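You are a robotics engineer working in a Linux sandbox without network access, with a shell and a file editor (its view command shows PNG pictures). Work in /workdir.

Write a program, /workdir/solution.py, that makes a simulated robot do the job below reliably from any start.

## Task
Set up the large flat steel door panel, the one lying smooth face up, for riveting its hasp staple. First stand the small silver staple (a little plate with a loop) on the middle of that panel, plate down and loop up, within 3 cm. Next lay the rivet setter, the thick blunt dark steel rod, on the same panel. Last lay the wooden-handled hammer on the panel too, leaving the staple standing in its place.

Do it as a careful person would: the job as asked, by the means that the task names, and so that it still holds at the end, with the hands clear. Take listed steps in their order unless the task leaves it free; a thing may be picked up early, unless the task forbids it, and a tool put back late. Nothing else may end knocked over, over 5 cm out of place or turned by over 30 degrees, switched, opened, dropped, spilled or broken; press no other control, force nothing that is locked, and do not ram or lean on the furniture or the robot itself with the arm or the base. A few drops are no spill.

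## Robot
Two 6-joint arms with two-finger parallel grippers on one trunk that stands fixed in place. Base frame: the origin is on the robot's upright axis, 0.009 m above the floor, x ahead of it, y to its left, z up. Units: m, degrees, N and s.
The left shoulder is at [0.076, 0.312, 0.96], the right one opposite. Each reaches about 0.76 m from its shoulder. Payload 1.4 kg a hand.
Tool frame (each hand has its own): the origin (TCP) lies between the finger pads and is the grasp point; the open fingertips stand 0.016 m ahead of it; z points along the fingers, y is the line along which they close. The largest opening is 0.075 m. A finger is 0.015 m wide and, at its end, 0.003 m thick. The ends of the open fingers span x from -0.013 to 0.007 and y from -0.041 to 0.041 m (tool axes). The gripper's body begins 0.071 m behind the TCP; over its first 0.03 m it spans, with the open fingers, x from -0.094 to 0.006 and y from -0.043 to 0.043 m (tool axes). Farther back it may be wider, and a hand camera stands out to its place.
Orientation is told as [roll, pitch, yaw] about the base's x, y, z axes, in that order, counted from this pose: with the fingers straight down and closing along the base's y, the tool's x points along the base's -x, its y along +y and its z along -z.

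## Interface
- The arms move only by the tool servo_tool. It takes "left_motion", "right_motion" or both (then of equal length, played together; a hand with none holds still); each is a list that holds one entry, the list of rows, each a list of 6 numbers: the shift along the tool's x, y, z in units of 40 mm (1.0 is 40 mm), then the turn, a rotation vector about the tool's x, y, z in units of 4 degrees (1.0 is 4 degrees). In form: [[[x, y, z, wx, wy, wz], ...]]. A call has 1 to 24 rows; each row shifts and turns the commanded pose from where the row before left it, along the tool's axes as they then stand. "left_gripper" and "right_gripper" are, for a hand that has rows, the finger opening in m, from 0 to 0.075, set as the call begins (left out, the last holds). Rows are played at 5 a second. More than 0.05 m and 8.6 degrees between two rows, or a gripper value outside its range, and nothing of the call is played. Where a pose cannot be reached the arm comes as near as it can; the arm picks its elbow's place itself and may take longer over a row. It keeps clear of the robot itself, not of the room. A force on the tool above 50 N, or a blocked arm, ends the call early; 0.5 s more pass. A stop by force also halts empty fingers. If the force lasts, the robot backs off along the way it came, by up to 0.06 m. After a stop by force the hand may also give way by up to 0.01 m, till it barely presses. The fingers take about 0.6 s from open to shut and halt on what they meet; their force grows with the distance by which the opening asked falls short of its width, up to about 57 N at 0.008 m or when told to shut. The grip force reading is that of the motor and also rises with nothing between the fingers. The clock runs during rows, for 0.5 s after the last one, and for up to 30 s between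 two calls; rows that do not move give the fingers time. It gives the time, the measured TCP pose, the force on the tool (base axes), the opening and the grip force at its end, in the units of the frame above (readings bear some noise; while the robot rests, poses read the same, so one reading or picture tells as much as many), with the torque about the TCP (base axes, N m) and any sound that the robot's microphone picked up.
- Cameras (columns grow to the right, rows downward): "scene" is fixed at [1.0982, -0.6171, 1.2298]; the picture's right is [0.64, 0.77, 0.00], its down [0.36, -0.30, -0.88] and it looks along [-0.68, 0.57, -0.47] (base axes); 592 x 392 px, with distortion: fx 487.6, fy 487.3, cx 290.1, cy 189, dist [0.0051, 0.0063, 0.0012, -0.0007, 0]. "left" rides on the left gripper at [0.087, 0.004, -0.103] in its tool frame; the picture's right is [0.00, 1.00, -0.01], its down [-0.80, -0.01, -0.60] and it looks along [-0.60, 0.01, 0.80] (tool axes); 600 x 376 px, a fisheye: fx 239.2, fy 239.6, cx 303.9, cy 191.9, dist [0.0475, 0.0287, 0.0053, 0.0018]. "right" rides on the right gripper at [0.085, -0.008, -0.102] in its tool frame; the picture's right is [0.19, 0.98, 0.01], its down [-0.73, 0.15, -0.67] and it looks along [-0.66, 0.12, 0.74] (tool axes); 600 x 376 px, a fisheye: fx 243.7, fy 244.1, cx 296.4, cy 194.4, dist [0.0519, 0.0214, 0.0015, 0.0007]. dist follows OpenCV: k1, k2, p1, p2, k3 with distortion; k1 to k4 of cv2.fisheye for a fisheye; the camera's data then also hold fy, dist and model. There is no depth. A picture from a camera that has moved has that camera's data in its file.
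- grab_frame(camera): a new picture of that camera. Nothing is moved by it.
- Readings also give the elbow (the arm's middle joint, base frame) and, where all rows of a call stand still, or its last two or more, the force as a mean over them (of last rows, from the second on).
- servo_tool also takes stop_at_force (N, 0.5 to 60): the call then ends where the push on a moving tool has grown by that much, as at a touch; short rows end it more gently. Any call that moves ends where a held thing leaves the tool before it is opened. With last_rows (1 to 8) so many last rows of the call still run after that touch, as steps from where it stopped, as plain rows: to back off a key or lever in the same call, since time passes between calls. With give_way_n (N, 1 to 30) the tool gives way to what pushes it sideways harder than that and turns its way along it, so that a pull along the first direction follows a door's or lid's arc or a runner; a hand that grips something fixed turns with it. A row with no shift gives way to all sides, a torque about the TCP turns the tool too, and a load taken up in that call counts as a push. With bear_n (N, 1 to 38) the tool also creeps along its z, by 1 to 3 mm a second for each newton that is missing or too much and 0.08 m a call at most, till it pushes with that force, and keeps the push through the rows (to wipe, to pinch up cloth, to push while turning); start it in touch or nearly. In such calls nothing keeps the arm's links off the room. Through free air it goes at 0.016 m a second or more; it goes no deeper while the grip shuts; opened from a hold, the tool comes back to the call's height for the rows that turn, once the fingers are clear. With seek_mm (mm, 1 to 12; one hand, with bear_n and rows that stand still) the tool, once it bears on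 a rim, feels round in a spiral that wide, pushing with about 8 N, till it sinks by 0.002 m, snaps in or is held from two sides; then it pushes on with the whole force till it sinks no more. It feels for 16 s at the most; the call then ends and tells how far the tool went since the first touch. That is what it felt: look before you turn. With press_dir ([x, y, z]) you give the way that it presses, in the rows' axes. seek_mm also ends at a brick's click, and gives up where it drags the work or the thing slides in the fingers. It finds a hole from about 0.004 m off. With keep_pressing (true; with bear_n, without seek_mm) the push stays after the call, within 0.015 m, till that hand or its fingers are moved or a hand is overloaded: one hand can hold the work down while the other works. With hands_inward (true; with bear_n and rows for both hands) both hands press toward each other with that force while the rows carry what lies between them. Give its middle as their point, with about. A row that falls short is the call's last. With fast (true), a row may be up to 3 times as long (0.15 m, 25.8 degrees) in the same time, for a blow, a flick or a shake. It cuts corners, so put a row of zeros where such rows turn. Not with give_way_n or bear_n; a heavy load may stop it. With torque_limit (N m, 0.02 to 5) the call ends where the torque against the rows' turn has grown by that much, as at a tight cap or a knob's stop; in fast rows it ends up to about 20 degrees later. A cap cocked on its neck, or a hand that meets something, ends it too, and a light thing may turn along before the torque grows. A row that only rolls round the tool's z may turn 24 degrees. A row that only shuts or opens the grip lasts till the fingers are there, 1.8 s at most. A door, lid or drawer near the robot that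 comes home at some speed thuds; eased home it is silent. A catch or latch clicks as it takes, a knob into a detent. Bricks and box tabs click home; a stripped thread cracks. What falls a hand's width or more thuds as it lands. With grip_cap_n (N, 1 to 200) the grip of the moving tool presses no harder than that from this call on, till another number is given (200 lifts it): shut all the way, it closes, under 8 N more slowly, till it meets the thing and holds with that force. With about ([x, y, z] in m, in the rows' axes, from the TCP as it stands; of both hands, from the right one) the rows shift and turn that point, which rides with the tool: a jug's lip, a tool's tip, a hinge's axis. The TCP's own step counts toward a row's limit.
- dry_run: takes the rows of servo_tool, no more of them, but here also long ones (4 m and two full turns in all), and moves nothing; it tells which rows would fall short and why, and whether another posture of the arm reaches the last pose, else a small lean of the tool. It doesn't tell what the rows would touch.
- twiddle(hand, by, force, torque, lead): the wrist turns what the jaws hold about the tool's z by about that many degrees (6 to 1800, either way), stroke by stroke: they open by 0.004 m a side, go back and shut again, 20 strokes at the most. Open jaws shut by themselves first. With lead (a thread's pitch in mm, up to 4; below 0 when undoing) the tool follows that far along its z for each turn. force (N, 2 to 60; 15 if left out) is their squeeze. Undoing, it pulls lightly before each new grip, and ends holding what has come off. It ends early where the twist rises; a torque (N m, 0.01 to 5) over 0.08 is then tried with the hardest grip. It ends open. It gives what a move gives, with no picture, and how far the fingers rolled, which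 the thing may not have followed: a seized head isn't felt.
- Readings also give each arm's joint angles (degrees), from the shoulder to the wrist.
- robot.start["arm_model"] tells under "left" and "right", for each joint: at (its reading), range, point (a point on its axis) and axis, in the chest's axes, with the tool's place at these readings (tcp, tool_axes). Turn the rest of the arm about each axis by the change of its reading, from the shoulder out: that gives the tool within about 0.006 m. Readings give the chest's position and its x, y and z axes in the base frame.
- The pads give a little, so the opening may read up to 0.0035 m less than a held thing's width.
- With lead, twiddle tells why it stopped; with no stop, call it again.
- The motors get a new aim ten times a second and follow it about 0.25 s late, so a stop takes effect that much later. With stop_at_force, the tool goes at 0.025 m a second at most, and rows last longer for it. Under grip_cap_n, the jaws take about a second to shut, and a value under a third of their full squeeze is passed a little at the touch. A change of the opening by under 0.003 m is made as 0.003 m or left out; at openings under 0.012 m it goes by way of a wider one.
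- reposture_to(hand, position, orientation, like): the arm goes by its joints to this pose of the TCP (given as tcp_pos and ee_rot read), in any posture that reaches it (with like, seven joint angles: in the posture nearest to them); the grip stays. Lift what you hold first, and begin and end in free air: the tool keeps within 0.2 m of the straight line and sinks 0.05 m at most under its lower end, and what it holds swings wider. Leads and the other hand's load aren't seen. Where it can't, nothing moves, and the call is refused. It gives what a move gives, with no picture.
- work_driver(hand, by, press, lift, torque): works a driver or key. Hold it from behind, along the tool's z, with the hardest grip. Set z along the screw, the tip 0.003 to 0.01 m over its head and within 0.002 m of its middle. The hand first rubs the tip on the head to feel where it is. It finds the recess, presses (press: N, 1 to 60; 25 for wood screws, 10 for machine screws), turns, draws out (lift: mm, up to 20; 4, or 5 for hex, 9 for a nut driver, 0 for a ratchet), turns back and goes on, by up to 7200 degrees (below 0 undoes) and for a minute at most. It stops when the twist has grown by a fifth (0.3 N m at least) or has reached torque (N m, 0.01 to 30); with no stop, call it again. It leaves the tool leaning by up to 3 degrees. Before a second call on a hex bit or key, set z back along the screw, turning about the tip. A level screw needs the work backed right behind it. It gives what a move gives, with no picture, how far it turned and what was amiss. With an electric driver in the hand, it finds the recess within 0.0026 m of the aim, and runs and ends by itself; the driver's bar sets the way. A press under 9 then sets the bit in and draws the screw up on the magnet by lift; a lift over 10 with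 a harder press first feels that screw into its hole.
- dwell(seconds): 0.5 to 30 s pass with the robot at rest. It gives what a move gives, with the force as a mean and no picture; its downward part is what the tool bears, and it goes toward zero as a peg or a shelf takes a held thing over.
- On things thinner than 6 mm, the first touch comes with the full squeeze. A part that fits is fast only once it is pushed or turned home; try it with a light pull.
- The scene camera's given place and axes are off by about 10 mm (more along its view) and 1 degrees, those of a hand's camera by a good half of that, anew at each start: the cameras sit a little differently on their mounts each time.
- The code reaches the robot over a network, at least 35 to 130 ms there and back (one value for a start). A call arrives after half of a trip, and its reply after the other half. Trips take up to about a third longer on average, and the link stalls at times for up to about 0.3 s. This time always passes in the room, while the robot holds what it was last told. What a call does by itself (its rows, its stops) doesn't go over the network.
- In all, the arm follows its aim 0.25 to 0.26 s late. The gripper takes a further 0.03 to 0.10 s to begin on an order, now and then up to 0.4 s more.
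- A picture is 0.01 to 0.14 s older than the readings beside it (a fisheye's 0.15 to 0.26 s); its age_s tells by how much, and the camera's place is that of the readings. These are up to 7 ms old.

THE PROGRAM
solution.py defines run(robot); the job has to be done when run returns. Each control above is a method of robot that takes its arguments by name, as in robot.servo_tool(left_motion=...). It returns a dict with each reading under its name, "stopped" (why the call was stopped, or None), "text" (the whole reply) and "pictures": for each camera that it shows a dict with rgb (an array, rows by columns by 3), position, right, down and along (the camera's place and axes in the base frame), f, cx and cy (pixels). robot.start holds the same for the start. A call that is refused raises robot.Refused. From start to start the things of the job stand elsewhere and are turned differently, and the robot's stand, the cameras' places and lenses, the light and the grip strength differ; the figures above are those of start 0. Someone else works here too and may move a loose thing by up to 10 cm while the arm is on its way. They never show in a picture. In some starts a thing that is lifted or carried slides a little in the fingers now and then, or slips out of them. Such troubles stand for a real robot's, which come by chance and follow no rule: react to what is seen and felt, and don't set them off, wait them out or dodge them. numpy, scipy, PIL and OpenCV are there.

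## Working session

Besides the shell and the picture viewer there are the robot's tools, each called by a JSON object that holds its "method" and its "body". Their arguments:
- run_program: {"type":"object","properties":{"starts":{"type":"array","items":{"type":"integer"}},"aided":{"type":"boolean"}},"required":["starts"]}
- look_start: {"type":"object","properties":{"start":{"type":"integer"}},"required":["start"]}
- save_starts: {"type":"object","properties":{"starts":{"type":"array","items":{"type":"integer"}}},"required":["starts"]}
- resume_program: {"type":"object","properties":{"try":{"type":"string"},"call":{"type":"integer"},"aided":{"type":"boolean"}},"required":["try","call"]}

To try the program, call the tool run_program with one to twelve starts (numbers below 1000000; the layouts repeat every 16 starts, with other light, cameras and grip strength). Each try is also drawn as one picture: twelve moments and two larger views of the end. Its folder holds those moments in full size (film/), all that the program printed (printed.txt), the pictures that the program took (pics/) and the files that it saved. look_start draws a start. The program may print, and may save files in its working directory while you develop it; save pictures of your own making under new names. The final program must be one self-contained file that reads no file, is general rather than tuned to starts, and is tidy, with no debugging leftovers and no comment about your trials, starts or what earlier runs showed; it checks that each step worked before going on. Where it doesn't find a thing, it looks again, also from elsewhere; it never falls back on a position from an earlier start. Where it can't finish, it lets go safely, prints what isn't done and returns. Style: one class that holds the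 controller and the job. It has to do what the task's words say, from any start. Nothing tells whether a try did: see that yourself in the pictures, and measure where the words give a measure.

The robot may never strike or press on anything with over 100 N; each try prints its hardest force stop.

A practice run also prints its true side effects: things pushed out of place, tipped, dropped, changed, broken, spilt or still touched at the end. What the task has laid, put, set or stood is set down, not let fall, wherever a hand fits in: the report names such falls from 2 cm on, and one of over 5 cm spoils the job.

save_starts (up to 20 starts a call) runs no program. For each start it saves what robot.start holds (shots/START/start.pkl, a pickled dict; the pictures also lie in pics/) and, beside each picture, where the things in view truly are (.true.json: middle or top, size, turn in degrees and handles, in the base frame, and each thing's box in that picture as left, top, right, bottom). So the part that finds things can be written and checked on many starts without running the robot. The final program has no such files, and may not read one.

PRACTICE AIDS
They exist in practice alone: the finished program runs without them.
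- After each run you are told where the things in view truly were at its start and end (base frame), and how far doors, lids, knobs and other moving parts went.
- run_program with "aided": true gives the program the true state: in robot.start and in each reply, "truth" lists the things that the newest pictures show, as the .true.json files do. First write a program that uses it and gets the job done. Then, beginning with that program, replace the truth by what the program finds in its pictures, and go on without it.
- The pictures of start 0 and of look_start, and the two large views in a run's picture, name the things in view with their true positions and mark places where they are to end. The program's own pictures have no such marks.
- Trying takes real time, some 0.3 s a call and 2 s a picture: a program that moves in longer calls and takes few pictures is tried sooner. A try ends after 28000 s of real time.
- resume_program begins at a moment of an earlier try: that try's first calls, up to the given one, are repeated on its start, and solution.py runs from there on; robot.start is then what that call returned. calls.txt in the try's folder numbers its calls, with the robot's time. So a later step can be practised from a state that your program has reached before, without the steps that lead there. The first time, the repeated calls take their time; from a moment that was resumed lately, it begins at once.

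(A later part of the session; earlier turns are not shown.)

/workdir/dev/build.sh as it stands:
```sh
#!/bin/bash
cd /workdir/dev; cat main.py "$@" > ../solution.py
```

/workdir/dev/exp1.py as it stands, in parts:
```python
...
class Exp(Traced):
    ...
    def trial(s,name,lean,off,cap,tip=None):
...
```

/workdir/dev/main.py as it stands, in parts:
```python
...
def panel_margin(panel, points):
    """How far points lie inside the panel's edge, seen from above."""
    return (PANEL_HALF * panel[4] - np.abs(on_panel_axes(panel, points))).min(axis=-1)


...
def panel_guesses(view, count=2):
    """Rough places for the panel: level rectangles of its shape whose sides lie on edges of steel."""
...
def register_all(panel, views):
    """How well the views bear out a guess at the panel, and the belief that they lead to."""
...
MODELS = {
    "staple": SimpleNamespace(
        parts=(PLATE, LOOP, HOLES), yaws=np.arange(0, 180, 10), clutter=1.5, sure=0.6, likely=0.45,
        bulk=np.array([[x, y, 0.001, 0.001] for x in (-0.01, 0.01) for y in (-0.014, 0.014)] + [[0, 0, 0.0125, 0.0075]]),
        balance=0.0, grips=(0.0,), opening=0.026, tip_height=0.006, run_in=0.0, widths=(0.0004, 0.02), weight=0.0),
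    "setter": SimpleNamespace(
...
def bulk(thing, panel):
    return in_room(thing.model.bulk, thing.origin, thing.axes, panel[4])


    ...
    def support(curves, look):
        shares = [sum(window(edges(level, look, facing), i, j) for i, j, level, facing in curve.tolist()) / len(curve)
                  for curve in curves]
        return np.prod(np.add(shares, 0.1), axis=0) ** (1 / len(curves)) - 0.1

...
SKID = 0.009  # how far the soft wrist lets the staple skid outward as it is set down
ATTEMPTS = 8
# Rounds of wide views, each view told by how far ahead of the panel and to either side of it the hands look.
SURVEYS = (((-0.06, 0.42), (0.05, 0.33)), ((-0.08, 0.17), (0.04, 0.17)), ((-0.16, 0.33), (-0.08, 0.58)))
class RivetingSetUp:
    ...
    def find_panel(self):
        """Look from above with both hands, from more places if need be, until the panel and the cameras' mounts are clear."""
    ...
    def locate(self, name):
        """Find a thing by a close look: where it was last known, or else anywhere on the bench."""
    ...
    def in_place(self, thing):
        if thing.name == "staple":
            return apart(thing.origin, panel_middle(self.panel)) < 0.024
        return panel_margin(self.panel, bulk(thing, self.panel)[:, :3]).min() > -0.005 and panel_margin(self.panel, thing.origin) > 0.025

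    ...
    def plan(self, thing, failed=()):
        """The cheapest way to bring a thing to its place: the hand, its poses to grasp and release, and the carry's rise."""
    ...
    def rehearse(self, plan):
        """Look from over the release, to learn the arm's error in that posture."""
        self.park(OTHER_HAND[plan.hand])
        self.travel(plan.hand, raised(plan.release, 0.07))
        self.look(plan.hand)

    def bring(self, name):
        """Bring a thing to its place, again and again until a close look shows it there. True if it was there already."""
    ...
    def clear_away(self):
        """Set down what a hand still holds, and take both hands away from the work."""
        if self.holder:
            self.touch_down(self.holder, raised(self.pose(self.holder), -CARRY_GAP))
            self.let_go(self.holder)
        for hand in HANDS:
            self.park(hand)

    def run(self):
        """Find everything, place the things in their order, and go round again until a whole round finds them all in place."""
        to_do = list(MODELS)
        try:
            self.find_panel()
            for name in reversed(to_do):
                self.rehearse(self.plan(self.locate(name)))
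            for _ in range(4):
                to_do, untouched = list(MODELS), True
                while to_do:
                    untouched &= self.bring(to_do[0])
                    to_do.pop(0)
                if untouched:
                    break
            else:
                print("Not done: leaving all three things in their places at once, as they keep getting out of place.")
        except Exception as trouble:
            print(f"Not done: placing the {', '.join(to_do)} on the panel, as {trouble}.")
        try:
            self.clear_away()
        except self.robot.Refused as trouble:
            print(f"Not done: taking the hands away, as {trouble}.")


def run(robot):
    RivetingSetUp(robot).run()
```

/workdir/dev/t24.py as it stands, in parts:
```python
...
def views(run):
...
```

View /workdir/dev/a.png

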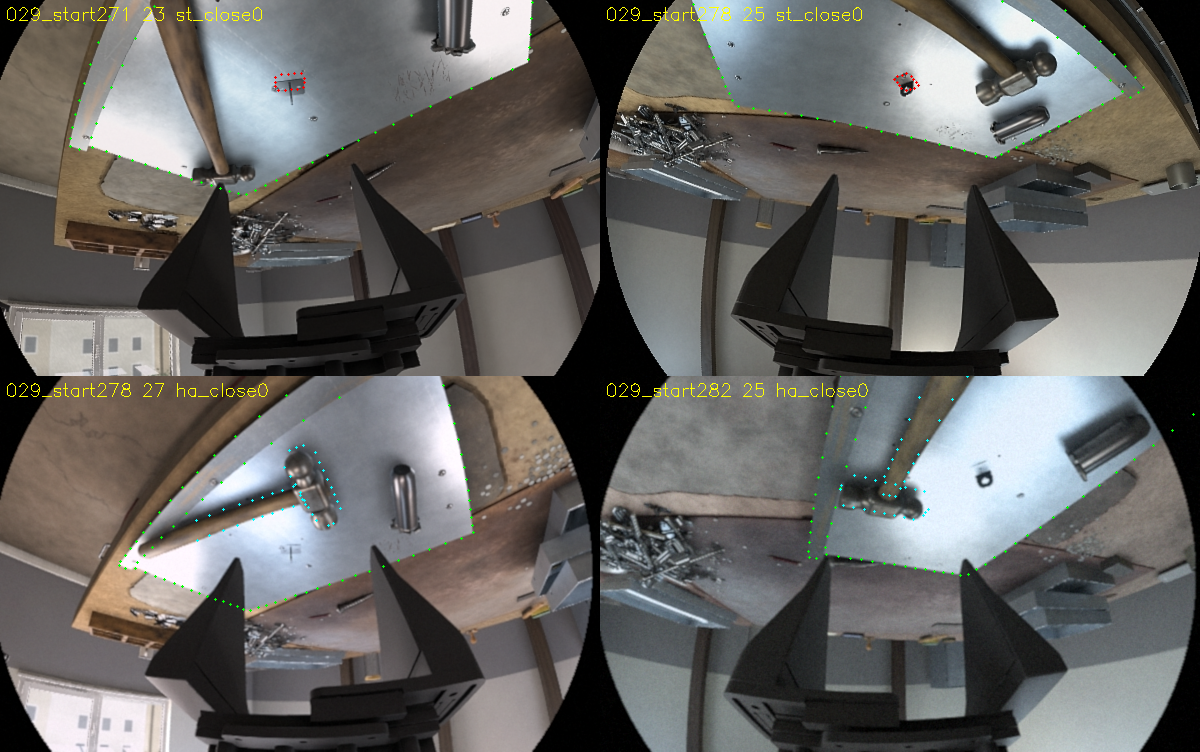

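```bash
cd /workdir/dev; awk 'length>128{print NR": "length": "$0}' main.py; python3 - <<'E'
import ast,re
s=open('main.py').read(); t=ast.parse(s)
names=set()
for n in ast.walk(t):
    if isinstance(n,(ast.FunctionDef,ast.ClassDef)): names.add(n.name)
    if isinstance(n,ast.Name) and isinstance(n.ctx,ast.Store): names.add(n.id)
    if isinstance(n,ast.alias): names.add(n.asname or n.name)
print('once only:',[n for n in names if len(re.findall(r'\b'+n+r'\b',s))<2])
E
grep -n -i -E "open\(|pickle|truth|print\(|trial|debug|start [0-9]|layout" main.py
```

```text
116: 130:     return SimpleNamespace(spare=spare, joints=np.array([shoulder, elbow, cuff, wrist]), axes=np.array([side, side, side, hinge]))
186: 129:     view = SimpleNamespace(hand=hand, pose=pose, opening=opening, place=picture["position"] - tool_axes(pose) @ mount, axes=axes,
262: 129:     return SimpleNamespace(params=params, cov=spread, gain=gain, seen=seen.sum(), match=support[seen].sum() / max(seen.sum(), 1))
367: 136:         rises = [cv2.dilate(np.float32(np.where(free, np.maximum(rise / slope, 0) ** 6 * slope / (slope + 0.05), 0.25)), np.ones(slack))
404: 129:     """Place a view by the panel's edges. Gives the new belief and the view, astray if the edges are not where they should be."""
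408: 131:     fit = fit_outline(lambda params: panel_outline(shifted(view, params[5:]), params[:5]), panel_edges, view, expected, doubt, 200)
456: 130:         line((-6.8, 0, 13), (-6.8, 0, 4), 5, 0.7), arc((0, 0, 12.3), (4.4, 0, 0), (0, 0, -4.4), (20, 335), 0.7)], ((-6, 0, 0, 0),)
540: 129:     """Where an edge shows in level maps of the picture: columns of the cell's x and y, the map's level and the edge's facing."""
588: 136:     scores = [[np.max([support(curves, look) for look in part[1]], axis=0) for curves in turned] for part, turned in zip(parts, probes)]
858: 129:         return steepness(view, thing.origin) > 0.35 and in_sight(view, self.panel, bulk(thing, self.panel)[:12, :3]).mean() > 0.7
865: 130:             self.travel(hand, self.viewpoint(hand, point, height, bearing(hand, point) + turn), 0.075 if height == CLOSE else 0.0)
929: 137:         return panel_margin(self.panel, bulk(thing, self.panel)[:, :3]).min() > -0.005 and panel_margin(self.panel, thing.origin) > 0.025
once only: ['__init__']
819:            trials = [register_all(guess, views[i:] + views[:i]) for i in range(-4, 0) for guess in panel_guesses(views[i])]
820:            _, (mean, _) = max(trials, key=lambda trial: trial[0])
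1187:                print("Not done: leaving all three things in their places at once, as they keep getting out of place.")
1189:            print(f"Not done: placing the {', '.join(to_do)} on the panel, as {trouble}.")
1193:            print(f"Not done: taking the hands away, as {trouble}.")
```

```bash
cd /workdir/dev; python3 - <<'E'
s=open('main.py').read()
def rep(a,b):
    global s
    assert s.count(a)==1,a
    s=s.replace(a,b)
rep('''        rises = [cv2.dilate(np.float32(np.where(free, np.maximum(rise / slope, 0) ** 6 * slope / (slope + 0.05), 0.25)), np.ones(slack))
''','''        strength = slope / (slope + 0.05)
        rises = [cv2.dilate(np.float32(np.where(free, np.maximum(rise / slope, 0) ** 6 * strength, 0.25)), np.ones(slack))
''')
rep('''    scores = [[np.max([support(curves, look) for look in part[1]], axis=0) for curves in turned] for part, turned in zip(parts, probes)]
''','''    scores = [[np.max([support(curves, look) for look in part[1]], axis=0) for curves in turned]
              for part, turned in zip(parts, probes)]
''')
rep('''        return panel_margin(self.panel, bulk(thing, self.panel)[:, :3]).min() > -0.005 and panel_margin(self.panel, thing.origin) > 0.025
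''','''        overhang = -panel_margin(self.panel, bulk(thing, self.panel)[:, :3]).min()
        return overhang < 0.005 and panel_margin(self.panel, thing.origin) > 0.025
''')
rep('''            trials = [register_all(guess, views[i:] + views[:i]) for i in range(-4, 0) for guess in panel_guesses(views[i])]
            _, (mean, _) = max(trials, key=lambda trial: trial[0])
''','''            scored = [register_all(guess, views[i:] + views[:i]) for i in range(-4, 0) for guess in panel_guesses(views[i])]
            _, (mean, _) = max(scored, key=lambda entry: entry[0])
''')
i=s.index('    def run(self):'); j=s.index('def run(robot):')
s=s[:i]+'''    def place_all(self):
        """Find everything, place the things in their order, and go round again until a whole round finds them all in place."""
        self.find_panel()
        for name in reversed(MODELS):
            with suppress(RuntimeError):  # what is missed here is looked for again in its turn
                self.rehearse(self.plan(self.locate(name)))
        for _ in range(ROUNDS):
            untouched = [self.bring(name) for name in MODELS]
            if all(untouched):
                return
        raise RuntimeError("the things keep getting out of place")

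    def run(self):
        try:
            self.place_all()
        except Exception as trouble:
            missing = [name for name in MODELS if name not in self.things or not self.in_place(self.things[name])]
            print(f"Not done: placing the {', '.join(missing or MODELS)} on the panel, as {trouble}.")
        try:
            self.clear_away()
        except self.robot.Refused as trouble:
            print(f"Not done: taking the hands away, as {trouble}.")


'''+s[j:]
rep("ATTEMPTS = 8\n","ATTEMPTS, ROUNDS = 8, 4  # at one thing, and over all three\n")
open('main.py','w').write(s)
E
cp main.py old/main_v8.py; ./build.sh; cd ..; python3 -c "import solution"; tail -45 solution.py
```

```text
            plan = self.plan(thing, failed)
            plan.rise += extra_rise
            if self.take(thing, plan, doubt=all(apart(thing.origin, other.origin) > 0.015 for other in failed)):
                self.holder = plan.hand
                if not self.carry(thing, plan) and self.holds(plan.hand, thing):
                    extra_rise = min(extra_rise + 0.01, 0.03)
                self.follow(thing, plan)
            else:
                failed.append(plan)
            self.let_go(plan.hand)

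    def clear_away(self):
        """Set down what a hand still holds, and take both hands away from the work."""
        if self.holder:
            self.touch_down(self.holder, raised(self.pose(self.holder), -CARRY_GAP))
            self.let_go(self.holder)
        for hand in HANDS:
            self.park(hand)

    def place_all(self):
        """Find everything, place the things in their order, and go round again until a whole round finds them all in place."""
        self.find_panel()
        for name in reversed(MODELS):
            with suppress(RuntimeError):  # what is missed here is looked for again in its turn
                self.rehearse(self.plan(self.locate(name)))
        for _ in range(ROUNDS):
            untouched = [self.bring(name) for name in MODELS]
            if all(untouched):
                return
        raise RuntimeError("the things keep getting out of place")

    def run(self):
        try:
            self.place_all()
        except Exception as trouble:
            missing = [name for name in MODELS if name not in self.things or not self.in_place(self.things[name])]
            print(f"Not done: placing the {', '.join(missing or MODELS)} on the panel, as {trouble}.")
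        try:
            self.clear_away()
        except self.robot.Refused as trouble:
            print(f"Not done: taking the hands away, as {trouble}.")


def run(robot):
    RivetingSetUp(robot).run()
```

{"method": "run_program", "body": {"starts": [283,284,285,286,287,288,289,290,291,292,293,294]}}

```text
start 283: the program ran to its end; ended at 282 s after 183 calls; force stops 0; side effects: none; picture: runs/030_start283/film.png
truly, at the start (base frame, m): 
truly, at the end (base frame, m): 
truly, parts that move: hinge leaf turns from 0 (shut) to -180 (open) degrees: 0 at the start, 0 to 0 on the way, 0 at the end; hinge leaf turns from 0 (shut) to -180 (open) degrees: 0 at the start, 0 to 0 on the way, 0 at the end; hinge leaf turns from 0 (shut) to -180 (open) degrees: -18.4 at the start, -18.4 to -18.4 on the way, -18.4 at the end; hinge leaf turns from 0 (shut) to -180 (open) degrees: 0 at the start, 0 to 0 on the way, 0 at the end; hinge leaf turns from 0 (shut) to -180 (open) degrees: -86.8 at the start, -86.8 to -86.8 on the way, -86.8 at the end; hinge leaf turns from 0 (shut) to -180 (open) degrees: -14.4 at the start, -14.4 to -14.4 on the way, -14.4 at the end; hinge leaf turns from 0 (shut) to -180 (open) degrees: 0 at the start, 0 to 0 on the way, 0 at the end; hinge leaf turns from 0 (shut) to -180 (open) degrees: 0 at the start, 0 to 0 on the way, 0 at the end

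start 284: the program ran to its end; ended at 225 s after 144 calls; force stops 0; side effects: none; picture: runs/030_start284/film.png
truly, at the start (base frame, m): hasp staple middle [0.416, 0.433, 0.768], turned 17.0 degrees; steel cabinet door panel middle [0.51, 0.038, 0.773], turned -87.0 degrees; rivet snap middle [0.532, 0.37, 0.772], turned -87.0 degrees; ball-pein hammer middle [0.449, -0.343, 0.769], turned 24.0 degrees; steel backing bar middle [0.587, 0.616, 0.77], turned -87.0 degrees; left drawer middle [0.524, 0.435, 0.575], slid to 0.0 (shut 0.0, open 0.317)
truly, at the end (base frame, m): hasp staple middle [0.514, 0.041, 0.799], turned -119.0 degrees; steel cabinet door panel middle [0.51, 0.038, 0.773], turned -87.0 degrees; rivet snap middle [0.541, 0.207, 0.803], turned -92.0 degrees; ball-pein hammer middle [0.508, -0.103, 0.8], turned 32.0 degrees; old punched disc middle [0.5, 0.409, 0.758], turned 11.0 degrees; old punched disc middle [0.499, 0.381, 0.758], turned -33.0 degrees; old punched disc middle [0.532, 0.4, 0.758], turned -105.0 degrees; punched disc middle [0.534, 0.342, 0.758], turned -45.0 degrees; punched disc middle [0.546, 0.425, 0.758], turned 5.0 degrees; black hinge middle [0.518, -0.568, 0.766], turned -48.0 degrees; hinge leaf middle [0.524, -0.562, 0.762], turned to -58.8 degrees (shut 0.0, open -180.0); old punched disc middle [0.561, 0.396, 0.758], turned -7.0 degrees; hinge leaf middle [0.536, -0.551, 0.766], turned to 0.0 degrees (shut 0.0, open -180.0); old punched disc middle [0.561, 0.451, 0.758], turned -18.0 degrees; old punched disc middle [0.564, 0.41, 0.758], turned -50.0 degrees; punched disc middle [0.566, 0.434, 0.758], turned -56.0 degrees
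truly, parts that move: left drawer slides from 0 (shut) to 317 (open) mm: 0 at the start, 0 to 0 on the way, 0 at the end; hinge leaf turns from 0 (shut) to -180 (open) degrees: 0 at the start, 0 to 0 on the way, 0 at the end; hinge leaf turns from 0 (shut) to -180 (open) degrees: 0 at the start, 0 to 0 on the way, 0 at the end; hinge leaf turns from 0 (shut) to -180 (open) degrees: -58.8 at the start, -58.8 to -58.8 on the way, -58.8 at the end; hinge leaf turns from 0 (shut) to -180 (open) degrees: -86.8 at the start, -86.8 to -86.8 on the way, -86.8 at the end; hinge leaf turns from 0 (shut) to -180 (open) degrees: 0 at the start, 0 to 0 on the way, 0 at the end; hinge leaf turns from 0 (shut) to -180 (open) degrees: 0 at the start, 0 to 0 on the way, 0 at the end; hinge leaf turns from 0 (shut) to -180 (open) degrees: -17.9 at the start, -17.9 to -17.9 on the way, -17.9 at the end

start 285: the program ran to its end; ended at 218 s after 136 calls; force stops 0; side effects: none; picture: runs/030_start285/film.png
truly, at the start (base frame, m): hasp staple middle [0.507, 0.421, 0.746], turned -39.0 degrees; steel cabinet door panel middle [0.524, 0.047, 0.751], turned -85.0 degrees; rivet snap middle [0.563, 0.366, 0.749], turned -87.0 degrees; ball-pein hammer middle [0.503, -0.334, 0.747], turned 11.0 degrees; small tin middle [0.412, 0.797, 0.764], turned -87.0 degrees
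truly, at the end (base frame, m): hasp staple middle [0.531, 0.059, 0.776], turned -119.0 degrees; steel cabinet door panel middle [0.524, 0.047, 0.751], turned -85.0 degrees; rivet snap middle [0.562, 0.212, 0.779], turned -90.0 degrees; ball-pein hammer middle [0.527, -0.059, 0.777], turned -25.0 degrees; punched disc middle [0.525, 0.348, 0.736], turned 49.0 degrees; old punched disc middle [0.539, 0.352, 0.736], turned -10.0 degrees; old punched disc middle [0.549, 0.404, 0.736], turned -72.0 degrees; black hinge middle [0.56, -0.549, 0.744], turned -47.0 degrees; hinge leaf middle [0.566, -0.544, 0.74], turned to -58.4 degrees (shut 0.0, open -180.0); old punched disc middle [0.591, 0.446, 0.736], turned -18.0 degrees; hinge leaf middle [0.577, -0.534, 0.742], turned to 0.0 degrees (shut 0.0, open -180.0); punched disc middle [0.596, 0.429, 0.736], turned -56.0 degrees; punched disc middle [0.596, 0.419, 0.736], turned -44.0 degrees; black hinge middle [0.579, -0.535, 0.74], turned -137.0 degrees; old punched disc middle [0.599, 0.399, 0.736], turned -3.0 degrees; old punched disc middle [0.599, 0.439, 0.736], turned -45.0 degrees
truly, parts that move: hinge leaf turns from 0 (shut) to -180 (open) degrees: 0 at the start, 0 to 0 on the way, 0 at the end; hinge leaf turns from 0 (shut) to -180 (open) degrees: -58.4 at the start, -58.4 to -58.4 on the way, -58.4 at the end; hinge leaf turns from 0 (shut) to -180 (open) degrees: 0 at the start, 0 to 0 on the way, 0 at the end; hinge leaf turns from 0 (shut) to -180 (open) degrees: -87.1 at the start, -87.1 to -87.1 on the way, -87.1 at the end; hinge leaf turns from 0 (shut) to -180 (open) degrees: 0 at the start, 0 to 0 on the way, 0 at the end; hinge leaf turns from 0 (shut) to -180 (open) degrees: 0 at the start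, 0 to 0 on the way, 0 at the end; hinge leaf turns from 0 (shut) to -180 (open) degrees: -18 at the start, -18 to -18 on the way, -18 at the end; hinge leaf turns from 0 (shut) to -180 (open) degrees: 0 at the start, 0 to 0 on the way, 0 at the end

start 286: the program ran to its end; ended at 212 s after 140 calls; force stops 0; side effects: none; picture: runs/030_start286/film.png
truly, at the start (base frame, m): hasp staple middle [0.351, 0.481, 0.745], turned -100.0 degrees; steel cabinet door panel middle [0.47, 0.025, 0.751], turned -87.0 degrees; rivet snap middle [0.493, 0.347, 0.749], turned -88.0 degrees; ball-pein hammer middle [0.444, -0.338, 0.747], turned 0.0 degrees
truly, at the end (base frame, m): hasp staple middle [0.469, 0.029, 0.775], turned -124.0 degrees; steel cabinet door panel middle [0.47, 0.025, 0.751], turned -87.0 degrees; rivet snap middle [0.499, 0.189, 0.779], turned -92.0 degrees; ball-pein hammer middle [0.465, -0.078, 0.777], turned -28.0 degrees; old punched disc middle [0.468, 0.383, 0.736], turned 28.0 degrees; punched disc middle [0.508, 0.389, 0.736], turned -26.0 degrees; black hinge middle [0.474, -0.562, 0.744], turned -48.0 degrees; punched disc middle [0.512, 0.368, 0.736], turned -84.0 degrees; hinge leaf middle [0.48, -0.557, 0.74], turned to -58.2 degrees (shut 0.0, open -180.0); old punched disc middle [0.522, 0.425, 0.736], turned -18.0 degrees; hinge leaf middle [0.491, -0.547, 0.742], turned to 0.0 degrees (shut 0.0, open -180.0); old punched disc middle [0.522, 0.372, 0.736], turned -7.0 degrees; punched disc middle [0.526, 0.408, 0.736], turned -57.0 degrees; old punched disc middle [0.525, 0.386, 0.736], turned -51.0 degrees; black hinge middle [0.493, -0.548, 0.74], turned -138.0 degrees; punched disc middle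 [0.527, 0.398, 0.736], turned -45.0 degrees
truly, parts that move: hinge leaf turns from 0 (shut) to -180 (open) degrees: 0 at the start, 0 to 0 on the way, 0 at the end; hinge leaf turns from 0 (shut) to -180 (open) degrees: 0 at the start, 0 to 0 on the way, 0 at the end; hinge leaf turns from 0 (shut) to -180 (open) degrees: -58.2 at the start, -58.2 to -58.2 on the way, -58.2 at the end; hinge leaf turns from 0 (shut) to -180 (open) degrees: 0 at the start, 0 to 0 on the way, 0 at the end; hinge leaf turns from 0 (shut) to -180 (open) degrees: -87.4 at the start, -87.4 to -87.4 on the way, -87.4 at the end; hinge leaf turns from 0 (shut) to -180 (open) degrees: 0 at the start, 0 to 0 on the way, 0 at the end; hinge leaf turns from 0 (shut) to -180 (open) degrees: 0 at the start, 0 to 0 on the way, 0 at the end; hinge leaf turns from 0 (shut) to -180 (open) degrees: -19.3 at the start, -19.3 to -19.3 on the way, -19.3 at the end

start 287: the program ran to its end; ended at 215 s after 136 calls; force stops 0; side effects: none; picture: runs/030_start287/film.png
truly, at the start (base frame, m): hasp staple middle [0.387, 0.4, 0.816], turned -115.0 degrees; steel cabinet door panel middle [0.548, 0.001, 0.822], turned -86.0 degrees; rivet snap middle [0.563, 0.359, 0.82], turned -86.0 degrees; ball-pein hammer middle [0.522, -0.442, 0.818], turned 19.0 degrees; old punched disc middle [0.599, 0.481, 0.805], turned -48.0 degrees; old punched disc middle [0.611, 0.458, 0.805], turned -40.0 degrees; punched disc middle [0.608, 0.408, 0.805], turned -70.0 degrees; small tin middle [0.389, 0.833, 0.836], turned -86.0 degrees; punched disc middle [0.627, 0.475, 0.805], turned -74.0 degrees; old punched disc middle [0.624, 0.429, 0.805], turned -46.0 degrees; steel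 backing bar middle [0.616, 0.626, 0.819], turned -86.0 degrees; punched disc middle [0.635, 0.422, 0.805], turned -62.0 degrees
truly, at the end (base frame, m): hasp staple middle [0.561, 0.005, 0.849], turned -122.0 degrees; steel cabinet door panel middle [0.548, 0.001, 0.822], turned -86.0 degrees; rivet snap middle [0.551, 0.183, 0.853], turned -91.0 degrees; ball-pein hammer middle [0.524, -0.086, 0.851], turned -41.0 degrees; old punched disc middle [0.533, 0.384, 0.805], turned -84.0 degrees; old punched disc middle [0.542, 0.385, 0.805], turned -105.0 degrees; old punched disc middle [0.56, 0.4, 0.805], turned 19.0 degrees; punched disc middle [0.557, 0.33, 0.805], turned 30.0 degrees; old punched disc middle [0.57, 0.411, 0.805], turned -38.0 degrees; old punched disc middle [0.593, 0.448, 0.805], turned -17.0 degrees; old punched disc middle [0.594, 0.389, 0.805], turned -5.0 degrees; old punched disc middle [0.597, 0.404, 0.805], turned -49.0 degrees; punched disc middle [0.598, 0.429, 0.805], turned -55.0 degrees; punched disc middle [0.599, 0.418, 0.805], turned -43.0 degrees; old punched disc middle [0.602, 0.44, 0.805], turned -44.0 degrees; punched disc middle [0.599, 0.463, 0.805], turned -47.0 degrees
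truly, parts that move: hinge leaf turns from 0 (shut) to -180 (open) degrees: 0 at the start, 0 to 0 on the way, 0 at the end; hinge leaf turns from 0 (shut) to -180 (open) degrees: -87.3 at the start, -87.3 to -87.3 on the way, -87.3 at the end; hinge leaf turns from 0 (shut) to -180 (open) degrees: -17.4 at the start, -17.4 to -17.4 on the way, -17.4 at the end; hinge leaf turns from 0 (shut) to -180 (open) degrees: 0 at the start, 0 to 0 on the way, 0 at the end; hinge leaf turns from 0 (shut) to -180 (open) degrees: 0 at the start, 0 to 0 on the way, 0 at the end; hinge leaf turns from 0 (shut) to -180 (open) degrees: 0 at the start, 0 to 0 on the way, 0 at the end; hinge leaf turns from 0 (shut) to -180 (open) degrees: 0 at the start, 0 to 0 on the way, 0 at the end; hinge leaf turns from 0 (shut) to -180 (open) degrees: 0 at the start, 0 to 0 on the way, 0 at the end

start 288: the program ran to its end; ended at 202 s after 135 calls; force stops 0; side effects: none; picture: runs/030_start288/film.png
truly, at the start (base frame, m): hasp staple middle [0.474, 0.322, 0.723], turned -60.0 degrees; steel cabinet door panel middle [0.539, 0.013, 0.728], turned -90.0 degrees; rivet snap middle [0.577, 0.332, 0.727], turned -90.0 degrees; ball-pein hammer middle [0.475, -0.412, 0.724], turned 4.0 degrees; old punched disc middle [0.613, 0.282, 0.714], turned -25.0 degrees; old punched disc middle [0.588, 0.378, 0.714], turned -137.0 degrees; old punched disc middle [0.606, 0.356, 0.714], turned -10.0 degrees; old punched disc middle [0.623, 0.352, 0.714], turned -52.0 degrees; old punched disc middle [0.642, 0.29, 0.714], turned 3.0 degrees; punched disc middle [0.625, 0.362, 0.714], turned -80.0 degrees; punched disc middle [0.656, 0.307, 0.714], turned -16.0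 degrees; steel backing bar middle [0.642, 0.566, 0.726], turned -90.0 degrees; left drawer middle [0.573, 0.394, 0.537], slid to 0.0 (shut 0.0, open 0.306)
truly, at the end (base frame, m): hasp staple middle [0.54, 0.018, 0.753], turned -120.0 degrees; steel cabinet door panel middle [0.539, 0.013, 0.728], turned -90.0 degrees; rivet snap middle [0.567, 0.155, 0.756], turned -95.0 degrees; ball-pein hammer middle [0.534, -0.087, 0.754], turned -30.0 degrees; old punched disc middle [0.542, 0.364, 0.714], turned -11.0 degrees; black hinge middle [0.516, -0.57, 0.721], turned -50.0 degrees; hinge leaf middle [0.522, -0.565, 0.717], turned to -58.5 degrees (shut 0.0, open -180.0); old punched disc middle [0.541, 0.327, 0.714], turned -110.0 degrees; hinge leaf middle [0.534, -0.555, 0.719], turned to 0.0 degrees (shut 0.0, open -180.0); black hinge middle [0.536, -0.556, 0.717], turned -139.0 degrees; old punched disc middle [0.549, 0.32, 0.714], turned -57.0 degrees; hinge leaf middle [0.55, -0.546, 0.719], turned to 0.0 degrees (shut 0.0, open -180.0); black hinge middle [0.552, -0.547, 0.717], turned -137.0 degrees; black hinge middle [0.564, -0.533, 0.719], turned -148.0 degrees; black hinge middle [0.535, -0.597, 0.72], turned -33.0 degrees; hinge leaf middle [0.538, -0.593, 0.714], turned to -53.9 degrees (shut 0.0, open -180.0)
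truly, parts that move: left drawer slides from 0 (shut) to 306 (open) mm: 0 at the start, 0 to 0 on the way, 0 at the end; hinge leaf turns from 0 (shut) to -180 (open) degrees: 0 at the start, 0 to 0 on the way, 0 at the end; hinge leaf turns from 0 (shut) to -180 (open) degrees: 0 at the start, 0 to 0 on the way, 0 at the end; hinge leaf turns from 0 (shut) to -180 (open) degrees: -87 at the start, -87 to -87 on the way, -87 at the end; hinge leaf turns from 0 (shut) to -180 (open) degrees: -58.5 at the start, -58.5 to -58.5 on the way, -58.5 at the end; hinge leaf turns from 0 (shut) to -180 (open) degrees: 0 at the start, 0 to 0 on the way, 0 at the end; hinge leaf turns from 0 (shut) to -180 (open) degrees: 0 at the start, 0 to 0 on the way, 0 at the end; hinge leaf turns from 0 (shut) to -180 (open) degrees: 0 at the start, 0 to 0 on the way, 0 at the end

start 289: the program ran to its end; ended at 208 s after 140 calls; force stops 0; side effects: none; picture: runs/030_start289/film.png
truly, at the start (base frame, m): hasp staple middle [0.395, 0.29, 0.758], turned -41.0 degrees; steel cabinet door panel middle [0.539, 0.014, 0.763], turned -86.0 degrees; rivet snap middle [0.555, 0.342, 0.762], turned -86.0 degrees; ball-pein hammer middle [0.513, -0.389, 0.76], turned 75.0 degrees; punched disc middle [0.621, 0.398, 0.748], turned -62.0 degrees; punched disc middle [0.682, 0.365, 0.748], turned -42.0 degrees; punched disc middle [0.696, 0.357, 0.748], turned -35.0 degrees; punched disc middle [0.697, 0.378, 0.748], turned -39.0 degrees
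truly, at the end (base frame, m): hasp staple middle [0.543, 0.018, 0.788], turned -120.0 degrees; steel cabinet door panel middle [0.539, 0.014, 0.763], turned -86.0 degrees; rivet snap middle [0.556, 0.18, 0.792], turned -90.0 degrees; ball-pein hammer middle [0.536, -0.125, 0.79], turned 34.0 degrees; old punched disc middle [0.534, 0.378, 0.748], turned -30.0 degrees; old punched disc middle [0.538, 0.344, 0.748], turned -37.0 degrees; punched disc middle [0.545, 0.376, 0.748], turned -74.0 degrees; punched disc middle [0.56, 0.388, 0.748], turned -91.0 degrees; punched disc middle [0.57, 0.377, 0.748], turned -34.0 degrees; old punched disc middle [0.552, 0.304, 0.748], turned 14.0 degrees; old punched disc middle [0.582, 0.422, 0.748], turned -17.0 degrees; punched disc middle [0.587, 0.405, 0.748], turned -55.0 degrees; old punched disc middle [0.586, 0.382, 0.748], turned -49.0 degrees; punched disc middle [0.588, 0.395, 0.748], turned -44.0 degrees; punched disc middle [0.589, 0.435, 0.748], turned -48.0 degrees; old punched disc middle [0.591, 0.415, 0.748], turned -45.0 degrees
truly, parts that move: left drawer slides from 0 (shut) to 313 (open) mm: 0 at the start, 0 to 0 on the way, 0 at the end; hinge leaf turns from 0 (shut) to -180 (open) degrees: 0 at the start, 0 to 0 on the way, 0 at the end; hinge leaf turns from 0 (shut) to -180 (open) degrees: 0 at the start, 0 to 0 on the way, 0 at the end; hinge leaf turns from 0 (shut) to -180 (open) degrees: -58.5 at the start, -58.5 to -58.5 on the way, -58.5 at the end; hinge leaf turns from 0 (shut) to -180 (open) degrees: -87.3 at the start, -87.3 to -87.3 on the way, -87.3 at the end; hinge leaf turns from 0 (shut) to -180 (open) degrees: 0 at the start, 0 to 0 on the way, 0 at the end; hinge leaf turns from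 0 (shut) to -180 (open) degrees: 0 at the start, 0 to 0 on the way, 0 at the end; hinge leaf turns from 0 (shut) to -180 (open) degrees: -16.2 at the start, -16.2 to -16.2 on the way, -16.2 at the end

start 290: the program ran to its end; ended at 207 s after 135 calls; force stops 0; side effects: none; picture: runs/030_start290/film.png
truly, at the start (base frame, m): hasp staple middle [0.462, 0.46, 0.758], turned 67.0 degrees; steel cabinet door panel middle [0.501, 0.069, 0.763], turned -86.0 degrees; rivet snap middle [0.516, 0.399, 0.762], turned -86.0 degrees; ball-pein hammer middle [0.446, -0.291, 0.759], turned -15.0 degrees; punched disc middle [0.578, 0.435, 0.748], turned -15.0 degrees; punched disc middle [0.594, 0.419, 0.748], turned 171.0 degrees; old punched disc middle [0.601, 0.41, 0.748], turned -69.0 degrees; old punched disc middle [0.593, 0.43, 0.748], turned -53.0 degrees; old punched disc middle [0.632, 0.375, 0.748], turned 130.0 degrees; punched disc middle [0.604, 0.43, 0.748], turned -16.0 degrees; old punched disc middle [0.647, 0.381, 0.748], turned -31.0 degrees; punched disc middle [0.643, 0.423, 0.748], turned -42.0 degrees; punched disc middle [0.657, 0.416, 0.748], turned -35.0 degrees; punched disc middle [0.658, 0.436, 0.748], turned -39.0 degrees
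truly, at the end (base frame, m): hasp staple middle [0.5, 0.072, 0.788], turned 62.0 degrees; steel cabinet door panel middle [0.501, 0.069, 0.763], turned -86.0 degrees; rivet snap middle [0.523, 0.239, 0.792], turned -91.0 degrees; ball-pein hammer middle [0.498, -0.038, 0.79], turned -25.0 degrees; old punched disc middle [0.5, 0.39, 0.748], turned 3.0 degrees; punched disc middle [0.5, 0.378, 0.748], turned 50.0 degrees; punched disc middle [0.514, 0.371, 0.748], turned -54.0 degrees; punched disc middle [0.526, 0.418, 0.748], turned -119.0 degrees; old punched disc middle [0.527, 0.448, 0.748], turned -53.0 degrees; old punched disc middle [0.532, 0.354, 0.748], turned 23.0 degrees; punched disc middle [0.539, 0.374, 0.748], turned -88.0 degrees; black hinge middle [0.522, -0.532, 0.756], turned -47.0 degrees; punched disc middle [0.546, 0.426, 0.748], turned -16.0 degrees; old punched disc middle [0.546, 0.439, 0.748], turned -49.0 degrees; old punched disc middle [0.543, 0.48, 0.748], turned -17.0 degrees; punched disc middle [0.548, 0.452, 0.748], turned -43.0 degrees
truly, parts that move: hinge leaf turns from 0 (shut) to -180 (open) degrees: 0 at the start, 0 to 0 on the way, 0 at the end; hinge leaf turns from 0 (shut) to -180 (open) degrees: 0 at the start, 0 to 0 on the way, 0 at the end; hinge leaf turns from 0 (shut) to -180 (open) degrees: -58.8 at the start, -58.8 to -58.8 on the way, -58.8 at the end; hinge leaf turns from 0 (shut) to -180 (open) degrees: -86.8 at the start, -86.8 to -86.8 on the way, -86.8 at the end; hinge leaf turns from 0 (shut) to -180 (open) degrees: 0 at the start, 0 to 0 on the way, 0 at the end; hinge leaf turns from 0 (shut) to -180 (open) degrees: 0 at the start, 0 to 0 on the way, 0 at the end; hinge leaf turns from 0 (shut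) to -180 (open) degrees: -17.1 at the start, -17.1 to -17.1 on the way, -17.1 at the end; hinge leaf turns from 0 (shut) to -180 (open) degrees: 0 at the start, 0 to 0 on the way, 0 at the end

start 291: the program ran to its end; ended at 201 s after 135 calls; force stops 0; side effects: none; picture: runs/030_start291/film.png
truly, at the start (base frame, m): hasp staple middle [0.32, 0.468, 0.766], turned -63.0 degrees; steel cabinet door panel middle [0.485, 0.043, 0.771], turned -86.0 degrees; rivet snap middle [0.503, 0.378, 0.77], turned -86.0 degrees; ball-pein hammer middle [0.425, -0.335, 0.767], turned -8.0 degrees
truly, at the end (base frame, m): hasp staple middle [0.485, 0.047, 0.797], turned -120.0 degrees; steel cabinet door panel middle [0.485, 0.043, 0.771], turned -86.0 degrees; rivet snap middle [0.513, 0.215, 0.801], turned -90.0 degrees; ball-pein hammer middle [0.489, -0.069, 0.799], turned -26.0 degrees; old punched disc middle [0.49, 0.361, 0.756], turned 33.0 degrees; punched disc middle [0.515, 0.418, 0.756], turned -77.0 degrees; punched disc middle [0.514, 0.359, 0.756], turned -64.0 degrees; old punched disc middle [0.507, 0.331, 0.756], turned -47.0 degrees; old punched disc middle [0.532, 0.406, 0.756], turned -6.0 degrees; old punched disc middle [0.531, 0.461, 0.756], turned -17.0 degrees; old punched disc middle [0.535, 0.42, 0.756], turned -49.0 degrees; old punched disc middle [0.523, 0.345, 0.756], turned -84.0 degrees; punched disc middle [0.537, 0.433, 0.756], turned -44.0 degrees; punched disc middle [0.536, 0.444, 0.756], turned -56.0 degrees; black hinge middle [0.503, -0.568, 0.764], turned -47.0 degrees; old punched disc middle [0.539, 0.454, 0.756], turned -45.0 degrees
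truly, parts that move: left drawer slides from 0 (shut) to 320 (open) mm: 0 at the start, 0 to 0 on the way, 0 at the end; hinge leaf turns from 0 (shut) to -180 (open) degrees: 0 at the start, 0 to 0 on the way, 0 at the end; hinge leaf turns from 0 (shut) to -180 (open) degrees: 0 at the start, 0 to 0 on the way, 0 at the end; hinge leaf turns from 0 (shut) to -180 (open) degrees: 0 at the start, 0 to 0 on the way, 0 at the end; hinge leaf turns from 0 (shut) to -180 (open) degrees: -58.2 at the start, -58.2 to -58.2 on the way, -58.2 at the end; hinge leaf turns from 0 (shut) to -180 (open) degrees: -87.1 at the start, -87.1 to -87.1 on the way, -87.1 at the end; hinge leaf turns from 0 (shut) to -180 (open) degrees: 0 at the start, 0 to 0 on the way, 0 at the end; hinge leaf turns from 0 (shut) to -180 (open) degrees: 0 at the start, 0 to 0 on the way, 0 at the end

start 292: the program ran to its end; ended at 218 s after 139 calls; force stops 0; side effects: none; picture: runs/030_start292/film.png
truly, at the start (base frame, m): hasp staple middle [0.352, 0.37, 0.751], turned -35.0 degrees; steel cabinet door panel middle [0.495, 0.003, 0.756], turned -83.0 degrees; rivet snap middle [0.494, 0.331, 0.755], turned -83.0 degrees; ball-pein hammer middle [0.452, -0.324, 0.753], turned -7.0 degrees
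truly, at the end (base frame, m): hasp staple middle [0.493, 0.004, 0.782], turned -123.0 degrees; steel cabinet door panel middle [0.495, 0.003, 0.756], turned -83.0 degrees; rivet snap middle [0.509, 0.168, 0.786], turned -89.0 degrees; ball-pein hammer middle [0.505, -0.093, 0.783], turned -24.0 degrees; old punched disc middle [0.475, 0.364, 0.742], turned -70.0 degrees; punched disc middle [0.484, 0.38, 0.742], turned -23.0 degrees; old punched disc middle [0.496, 0.411, 0.742], turned -40.0 degrees; old punched disc middle [0.462, 0.309, 0.742], turned -62.0 degrees; old punched disc middle [0.517, 0.413, 0.742], turned -14.0 degrees; old punched disc middle [0.522, 0.443, 0.742], turned 135.0 degrees; punched disc middle [0.523, 0.427, 0.742], turned -45.0 degrees; punched disc middle [0.523, 0.396, 0.742], turned -52.0 degrees; old punched disc middle [0.526, 0.406, 0.742], turned -42.0 degrees; punched disc middle [0.524, 0.386, 0.742], turned -41.0 degrees; old punched disc middle [0.523, 0.373, 0.742], turned -46.0 degrees; punched disc middle [0.53, 0.437, 0.742], turned 5.0 degrees
truly, parts that move: left drawer slides from 0 (shut) to 313 (open) mm: 37.4 at the start, 37.4 to 37.4 on the way, 37.4 at the end; hinge leaf turns from 0 (shut) to -180 (open) degrees: 0 at the start, 0 to 0 on the way, 0 at the end; hinge leaf turns from 0 (shut) to -180 (open) degrees: 0 at the start, 0 to 0 on the way, 0 at the end; hinge leaf turns from 0 (shut) to -180 (open) degrees: -58.8 at the start, -58.8 to -58.8 on the way, -58.8 at the end; hinge leaf turns from 0 (shut) to -180 (open) degrees: -86.9 at the start, -86.9 to -86.9 on the way, -86.9 at the end; hinge leaf turns from 0 (shut) to -180 (open) degrees: 0 at the start, 0 to 0 on the way, 0 at the end;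 hinge leaf turns from 0 (shut) to -180 (open) degrees: 0 at the start, 0 to 0 on the way, 0 at the end; hinge leaf turns from 0 (shut) to -180 (open) degrees: -18.3 at the start, -18.3 to -18.3 on the way, -18.3 at the end

start 293: the program ran to its end; ended at 239 s after 159 calls; force stops 0; side effects: none; picture: runs/030_start293/film.png
truly, at the start (base frame, m): hasp staple middle [0.515, 0.408, 0.809], turned 96.0 degrees; steel cabinet door panel middle [0.532, -0.075, 0.814], turned -102.0 degrees; rivet snap middle [0.604, 0.307, 0.813], turned -91.0 degrees; ball-pein hammer middle [0.477, -0.496, 0.81], turned 17.0 degrees; small tin middle [0.472, 0.792, 0.829], turned -91.0 degrees
truly, at the end (base frame, m): 
truly, parts that move: hinge leaf turns from 0 (shut) to -180 (open) degrees: 0 at the start, 0 to 0 on the way, 0 at the end; hinge leaf turns from 0 (shut) to -180 (open) degrees: -58.8 at the start, -58.8 to -58.8 on the way, -58.8 at the end; hinge leaf turns from 0 (shut) to -180 (open) degrees: 0 at the start, 0 to 0 on the way, 0 at the end; hinge leaf turns from 0 (shut) to -180 (open) degrees: 0 at the start, 0 to 0 on the way, 0 at the end; hinge leaf turns from 0 (shut) to -180 (open) degrees: -13.9 at the start, -13.9 to -13.9 on the way, -13.9 at the end; hinge leaf turns from 0 (shut) to -180 (open) degrees: -86.9 at the start, -86.9 to -86.9 on the way, -86.9 at the end; hinge leaf turns from 0 (shut) to -180 (open) degrees: 0 at the start, 0 to 0 on the way, 0 at the end; hinge leaf turns from 0 (shut) to -180 (open) degrees: -18.9 at the start, -18.9 to -18.9 on the way, -18.9 at the end

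start 294: the program ran to its end; ended at 258 s after 161 calls; force stops 0; side effects: none; picture: runs/030_start294/film.png
truly, at the start (base frame, m): hasp staple middle [0.492, 0.263, 0.837], turned 174.0 degrees; steel cabinet door panel middle [0.652, -0.042, 0.843], turned -85.0 degrees; rivet snap middle [0.665, 0.319, 0.841], turned -85.0 degrees; ball-pein hammer middle [0.598, -0.436, 0.839], turned 11.0 degrees; tape measure middle [0.526, 0.275, 0.638], turned -85.0 degrees; left drawer middle [0.6, 0.385, 0.627], slid to 0.0551 (shut 0.0, open 0.345); pliers middle [0.521, 0.514, 0.613], turned -77.0 degrees; steel backing bar middle [0.717, 0.589, 0.841], turned -85.0 degrees
truly, at the end (base frame, m): hasp staple middle [0.666, -0.04, 0.871], turned 60.0 degrees; steel cabinet door panel middle [0.652, -0.042, 0.843], turned -85.0 degrees; rivet snap middle [0.63, 0.135, 0.875], turned -76.0 degrees; ball-pein hammer middle [0.646, -0.158, 0.872], turned -24.0 degrees; old punched disc middle [0.647, 0.368, 0.826], turned 55.0 degrees; old punched disc middle [0.644, 0.339, 0.826], turned -55.0 degrees; old punched disc middle [0.68, 0.371, 0.826], turned -23.0 degrees; old punched disc middle [0.673, 0.298, 0.826], turned -117.0 degrees; old punched disc middle [0.695, 0.409, 0.826], turned -16.0 degrees
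truly, parts that move: left drawer slides from 0 (shut) to 345 (open) mm: 55.1 at the start, 55.1 to 55.1 on the way, 55.1 at the end; hinge leaf turns from 0 (shut) to -180 (open) degrees: 0 at the start, 0 to 0 on the way, 0 at the end; hinge leaf turns from 0 (shut) to -180 (open) degrees: -57.9 at the start, -57.9 to -57.9 on the way, -57.9 at the end; hinge leaf turns from 0 (shut) to -180 (open) degrees: 0 at the start, 0 to 0 on the way, 0 at the end; hinge leaf turns from 0 (shut) to -180 (open) degrees: 0 at the start, 0 to 0 on the way, 0 at the end; hinge leaf turns from 0 (shut) to -180 (open) degrees: -86 at the start, -86 to -86 on the way, -86 at the end; hinge leaf turns from 0 (shut) to -180 (open) degrees: -53.9 at the start, -53.9 to -53.9 on the way, -53.9 at the end; hinge leaf turns from 0 (shut) to -180 (open) degrees: 0 at the start, 0 to 0 on the way, 0 at the end
```

```bash
cd /workdir; cat runs/030_*/printed.txt; for s in 283 284 285 286 287 288 289 290 291 292 293 294; do echo $s $(ls runs/030_start$s/pics/*.png | sed 's/.*\///; s/.png//; s/_left/L/; s/_right/R/' | tail -n +14); done
```

```text
283 029L 031L 034L 036L 039L 043L 049L 051L 055L 094R 098L 100L 115L 117L 148L 151R 155R 169R 173R 205R 207R 210L 214R
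284 029L 032L 035L 037L 040L 044L 050L 052L 056L 091L 094L 097L 124L 128R 131R 163R 166L 169L 172R
285 029L 032L 035L 037L 040L 043L 080L 083L 086L 116L 120R 122R 154R 158L 160L 164R
286 029L 032L 035L 037L 040L 043L 082L 084L 088L 119L 123R 125R 157R 161L 163L 167R
287 029L 032L 035L 037L 040L 043L 082L 085L 087L 114L 118R 121R 153R 157L 159L 163R
288 029L 032L 036L 039L 043L 046L 076L 079L 082L 111L 115R 117R 152R 155L 158L 161R
289 029L 032L 035L 037L 040L 043L 077L 080L 082L 115L 119R 121R 157R 161L 163L 167R
290 026R 029R 033L 036L 039L 041L 044L 047L 081L 083L 087L 113L 117R 119R 152R 156L 158L 161R
291 029L 032L 035L 037L 040L 042L 079L 082L 085L 114L 117R 120R 152R 155L 158L 161R
292 029L 032L 035L 037L 040L 043L 080R 084L 086L 119L 123R 126R 157R 159R 163L 166R
293 029L 031L 034L 036L 039L 041L 047L 051L 054L 097R 101L 104L 137L 141R 144R 178R 180R 184L 187R
294 029L 032L 035L 037L 040L 044L 080R 083R 085R 089L 093L 125L 129R 131R 165R 167R 169R 171R 174R 176R 180L 183R 185R 188R 190R 192R
```

View /workdir/runs/030_start283/film.png

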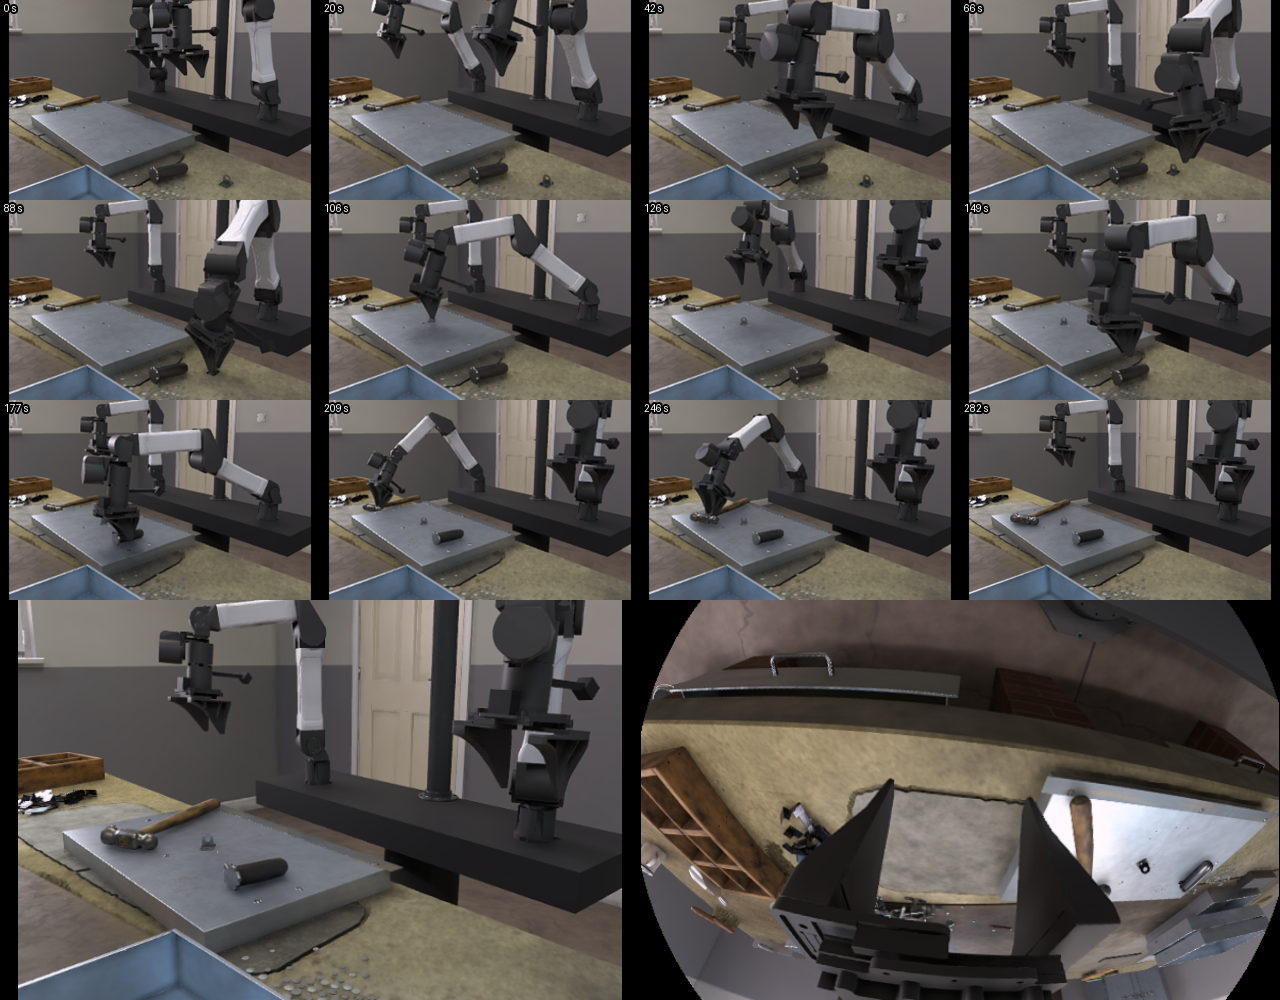

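```bash
cd /workdir; cmp solution.py dev/main.py && echo same; for s in 283 293; do echo $s; grep grab_frame runs/030_start$s/calls.txt | tail -16 | awk '{printf "%s(%s) ",$1,$2}'; echo; done; awk '$2>132 && $2<152 || $2>188 && $2<212' runs/030_start283/calls.txt | awk '{printf "%s(%s,%s) ",$1,$2,substr($4,1,1)}'
cat > solution.py <<'E'
def run(robot):
    print("stopped:", robot.start.get("stopped"), robot.start.get("left_gripper_width"), robot.start.get("right_gripper_width"))
    seen = {}
    for c in ("left", "right"):
        for t in robot.grab_frame(camera=c)["truth"]:
            if any(w in t["name"] for w in ("staple", "door panel", "snap", "hammer")):
                seen[t["name"]] = (t["centre"], t["tilt"], t["foot_top_z"])
    print(seen)
E
```

```text
same
283
41(76.8) 44(83.4) 76(126.3) 79(133.9) 81(136.2) 94(152.7) 96(154.8) 123(187.3) 126(194.0) 129(198.9) 142(217.5) 145(222.3) 174(259.6) 176(262.1) 179(269.9) 182(277.4) 
293
29(58.1) 31(62.3) 33(64.8) 38(71.2) 41(74.0) 44(78.2) 79(123.9) 82(131.2) 85(134.4) 114(168.2) 117(175.2) 120(179.6) 150(217.3) 152(219.7) 155(227.7) 158(235.3) 
78(133.9,s) 79(133.9,g) 80(136.1,s) 81(136.2,g) 82(137.5,s) 83(138.7,s) 84(140.1,s) 85(141.1,s) 86(142.2,s) 87(143.2,s) 88(144.8,s) 89(147.1,s) 90(148.2,s) 91(149.4,s) 92(151.0,s) 124(190.9,s) 125(193.9,s) 126(194.0,g) 127(197.7,s) 128(198.9,s) 129(198.9,g) 130(200.8,s) 131(202.0,s) 132(203.8,s) 133(204.8,s) 134(206.0,s) 135(207.0,s) 136(208.6,s) 137(210.5,s) 138(211.7,s) 
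```

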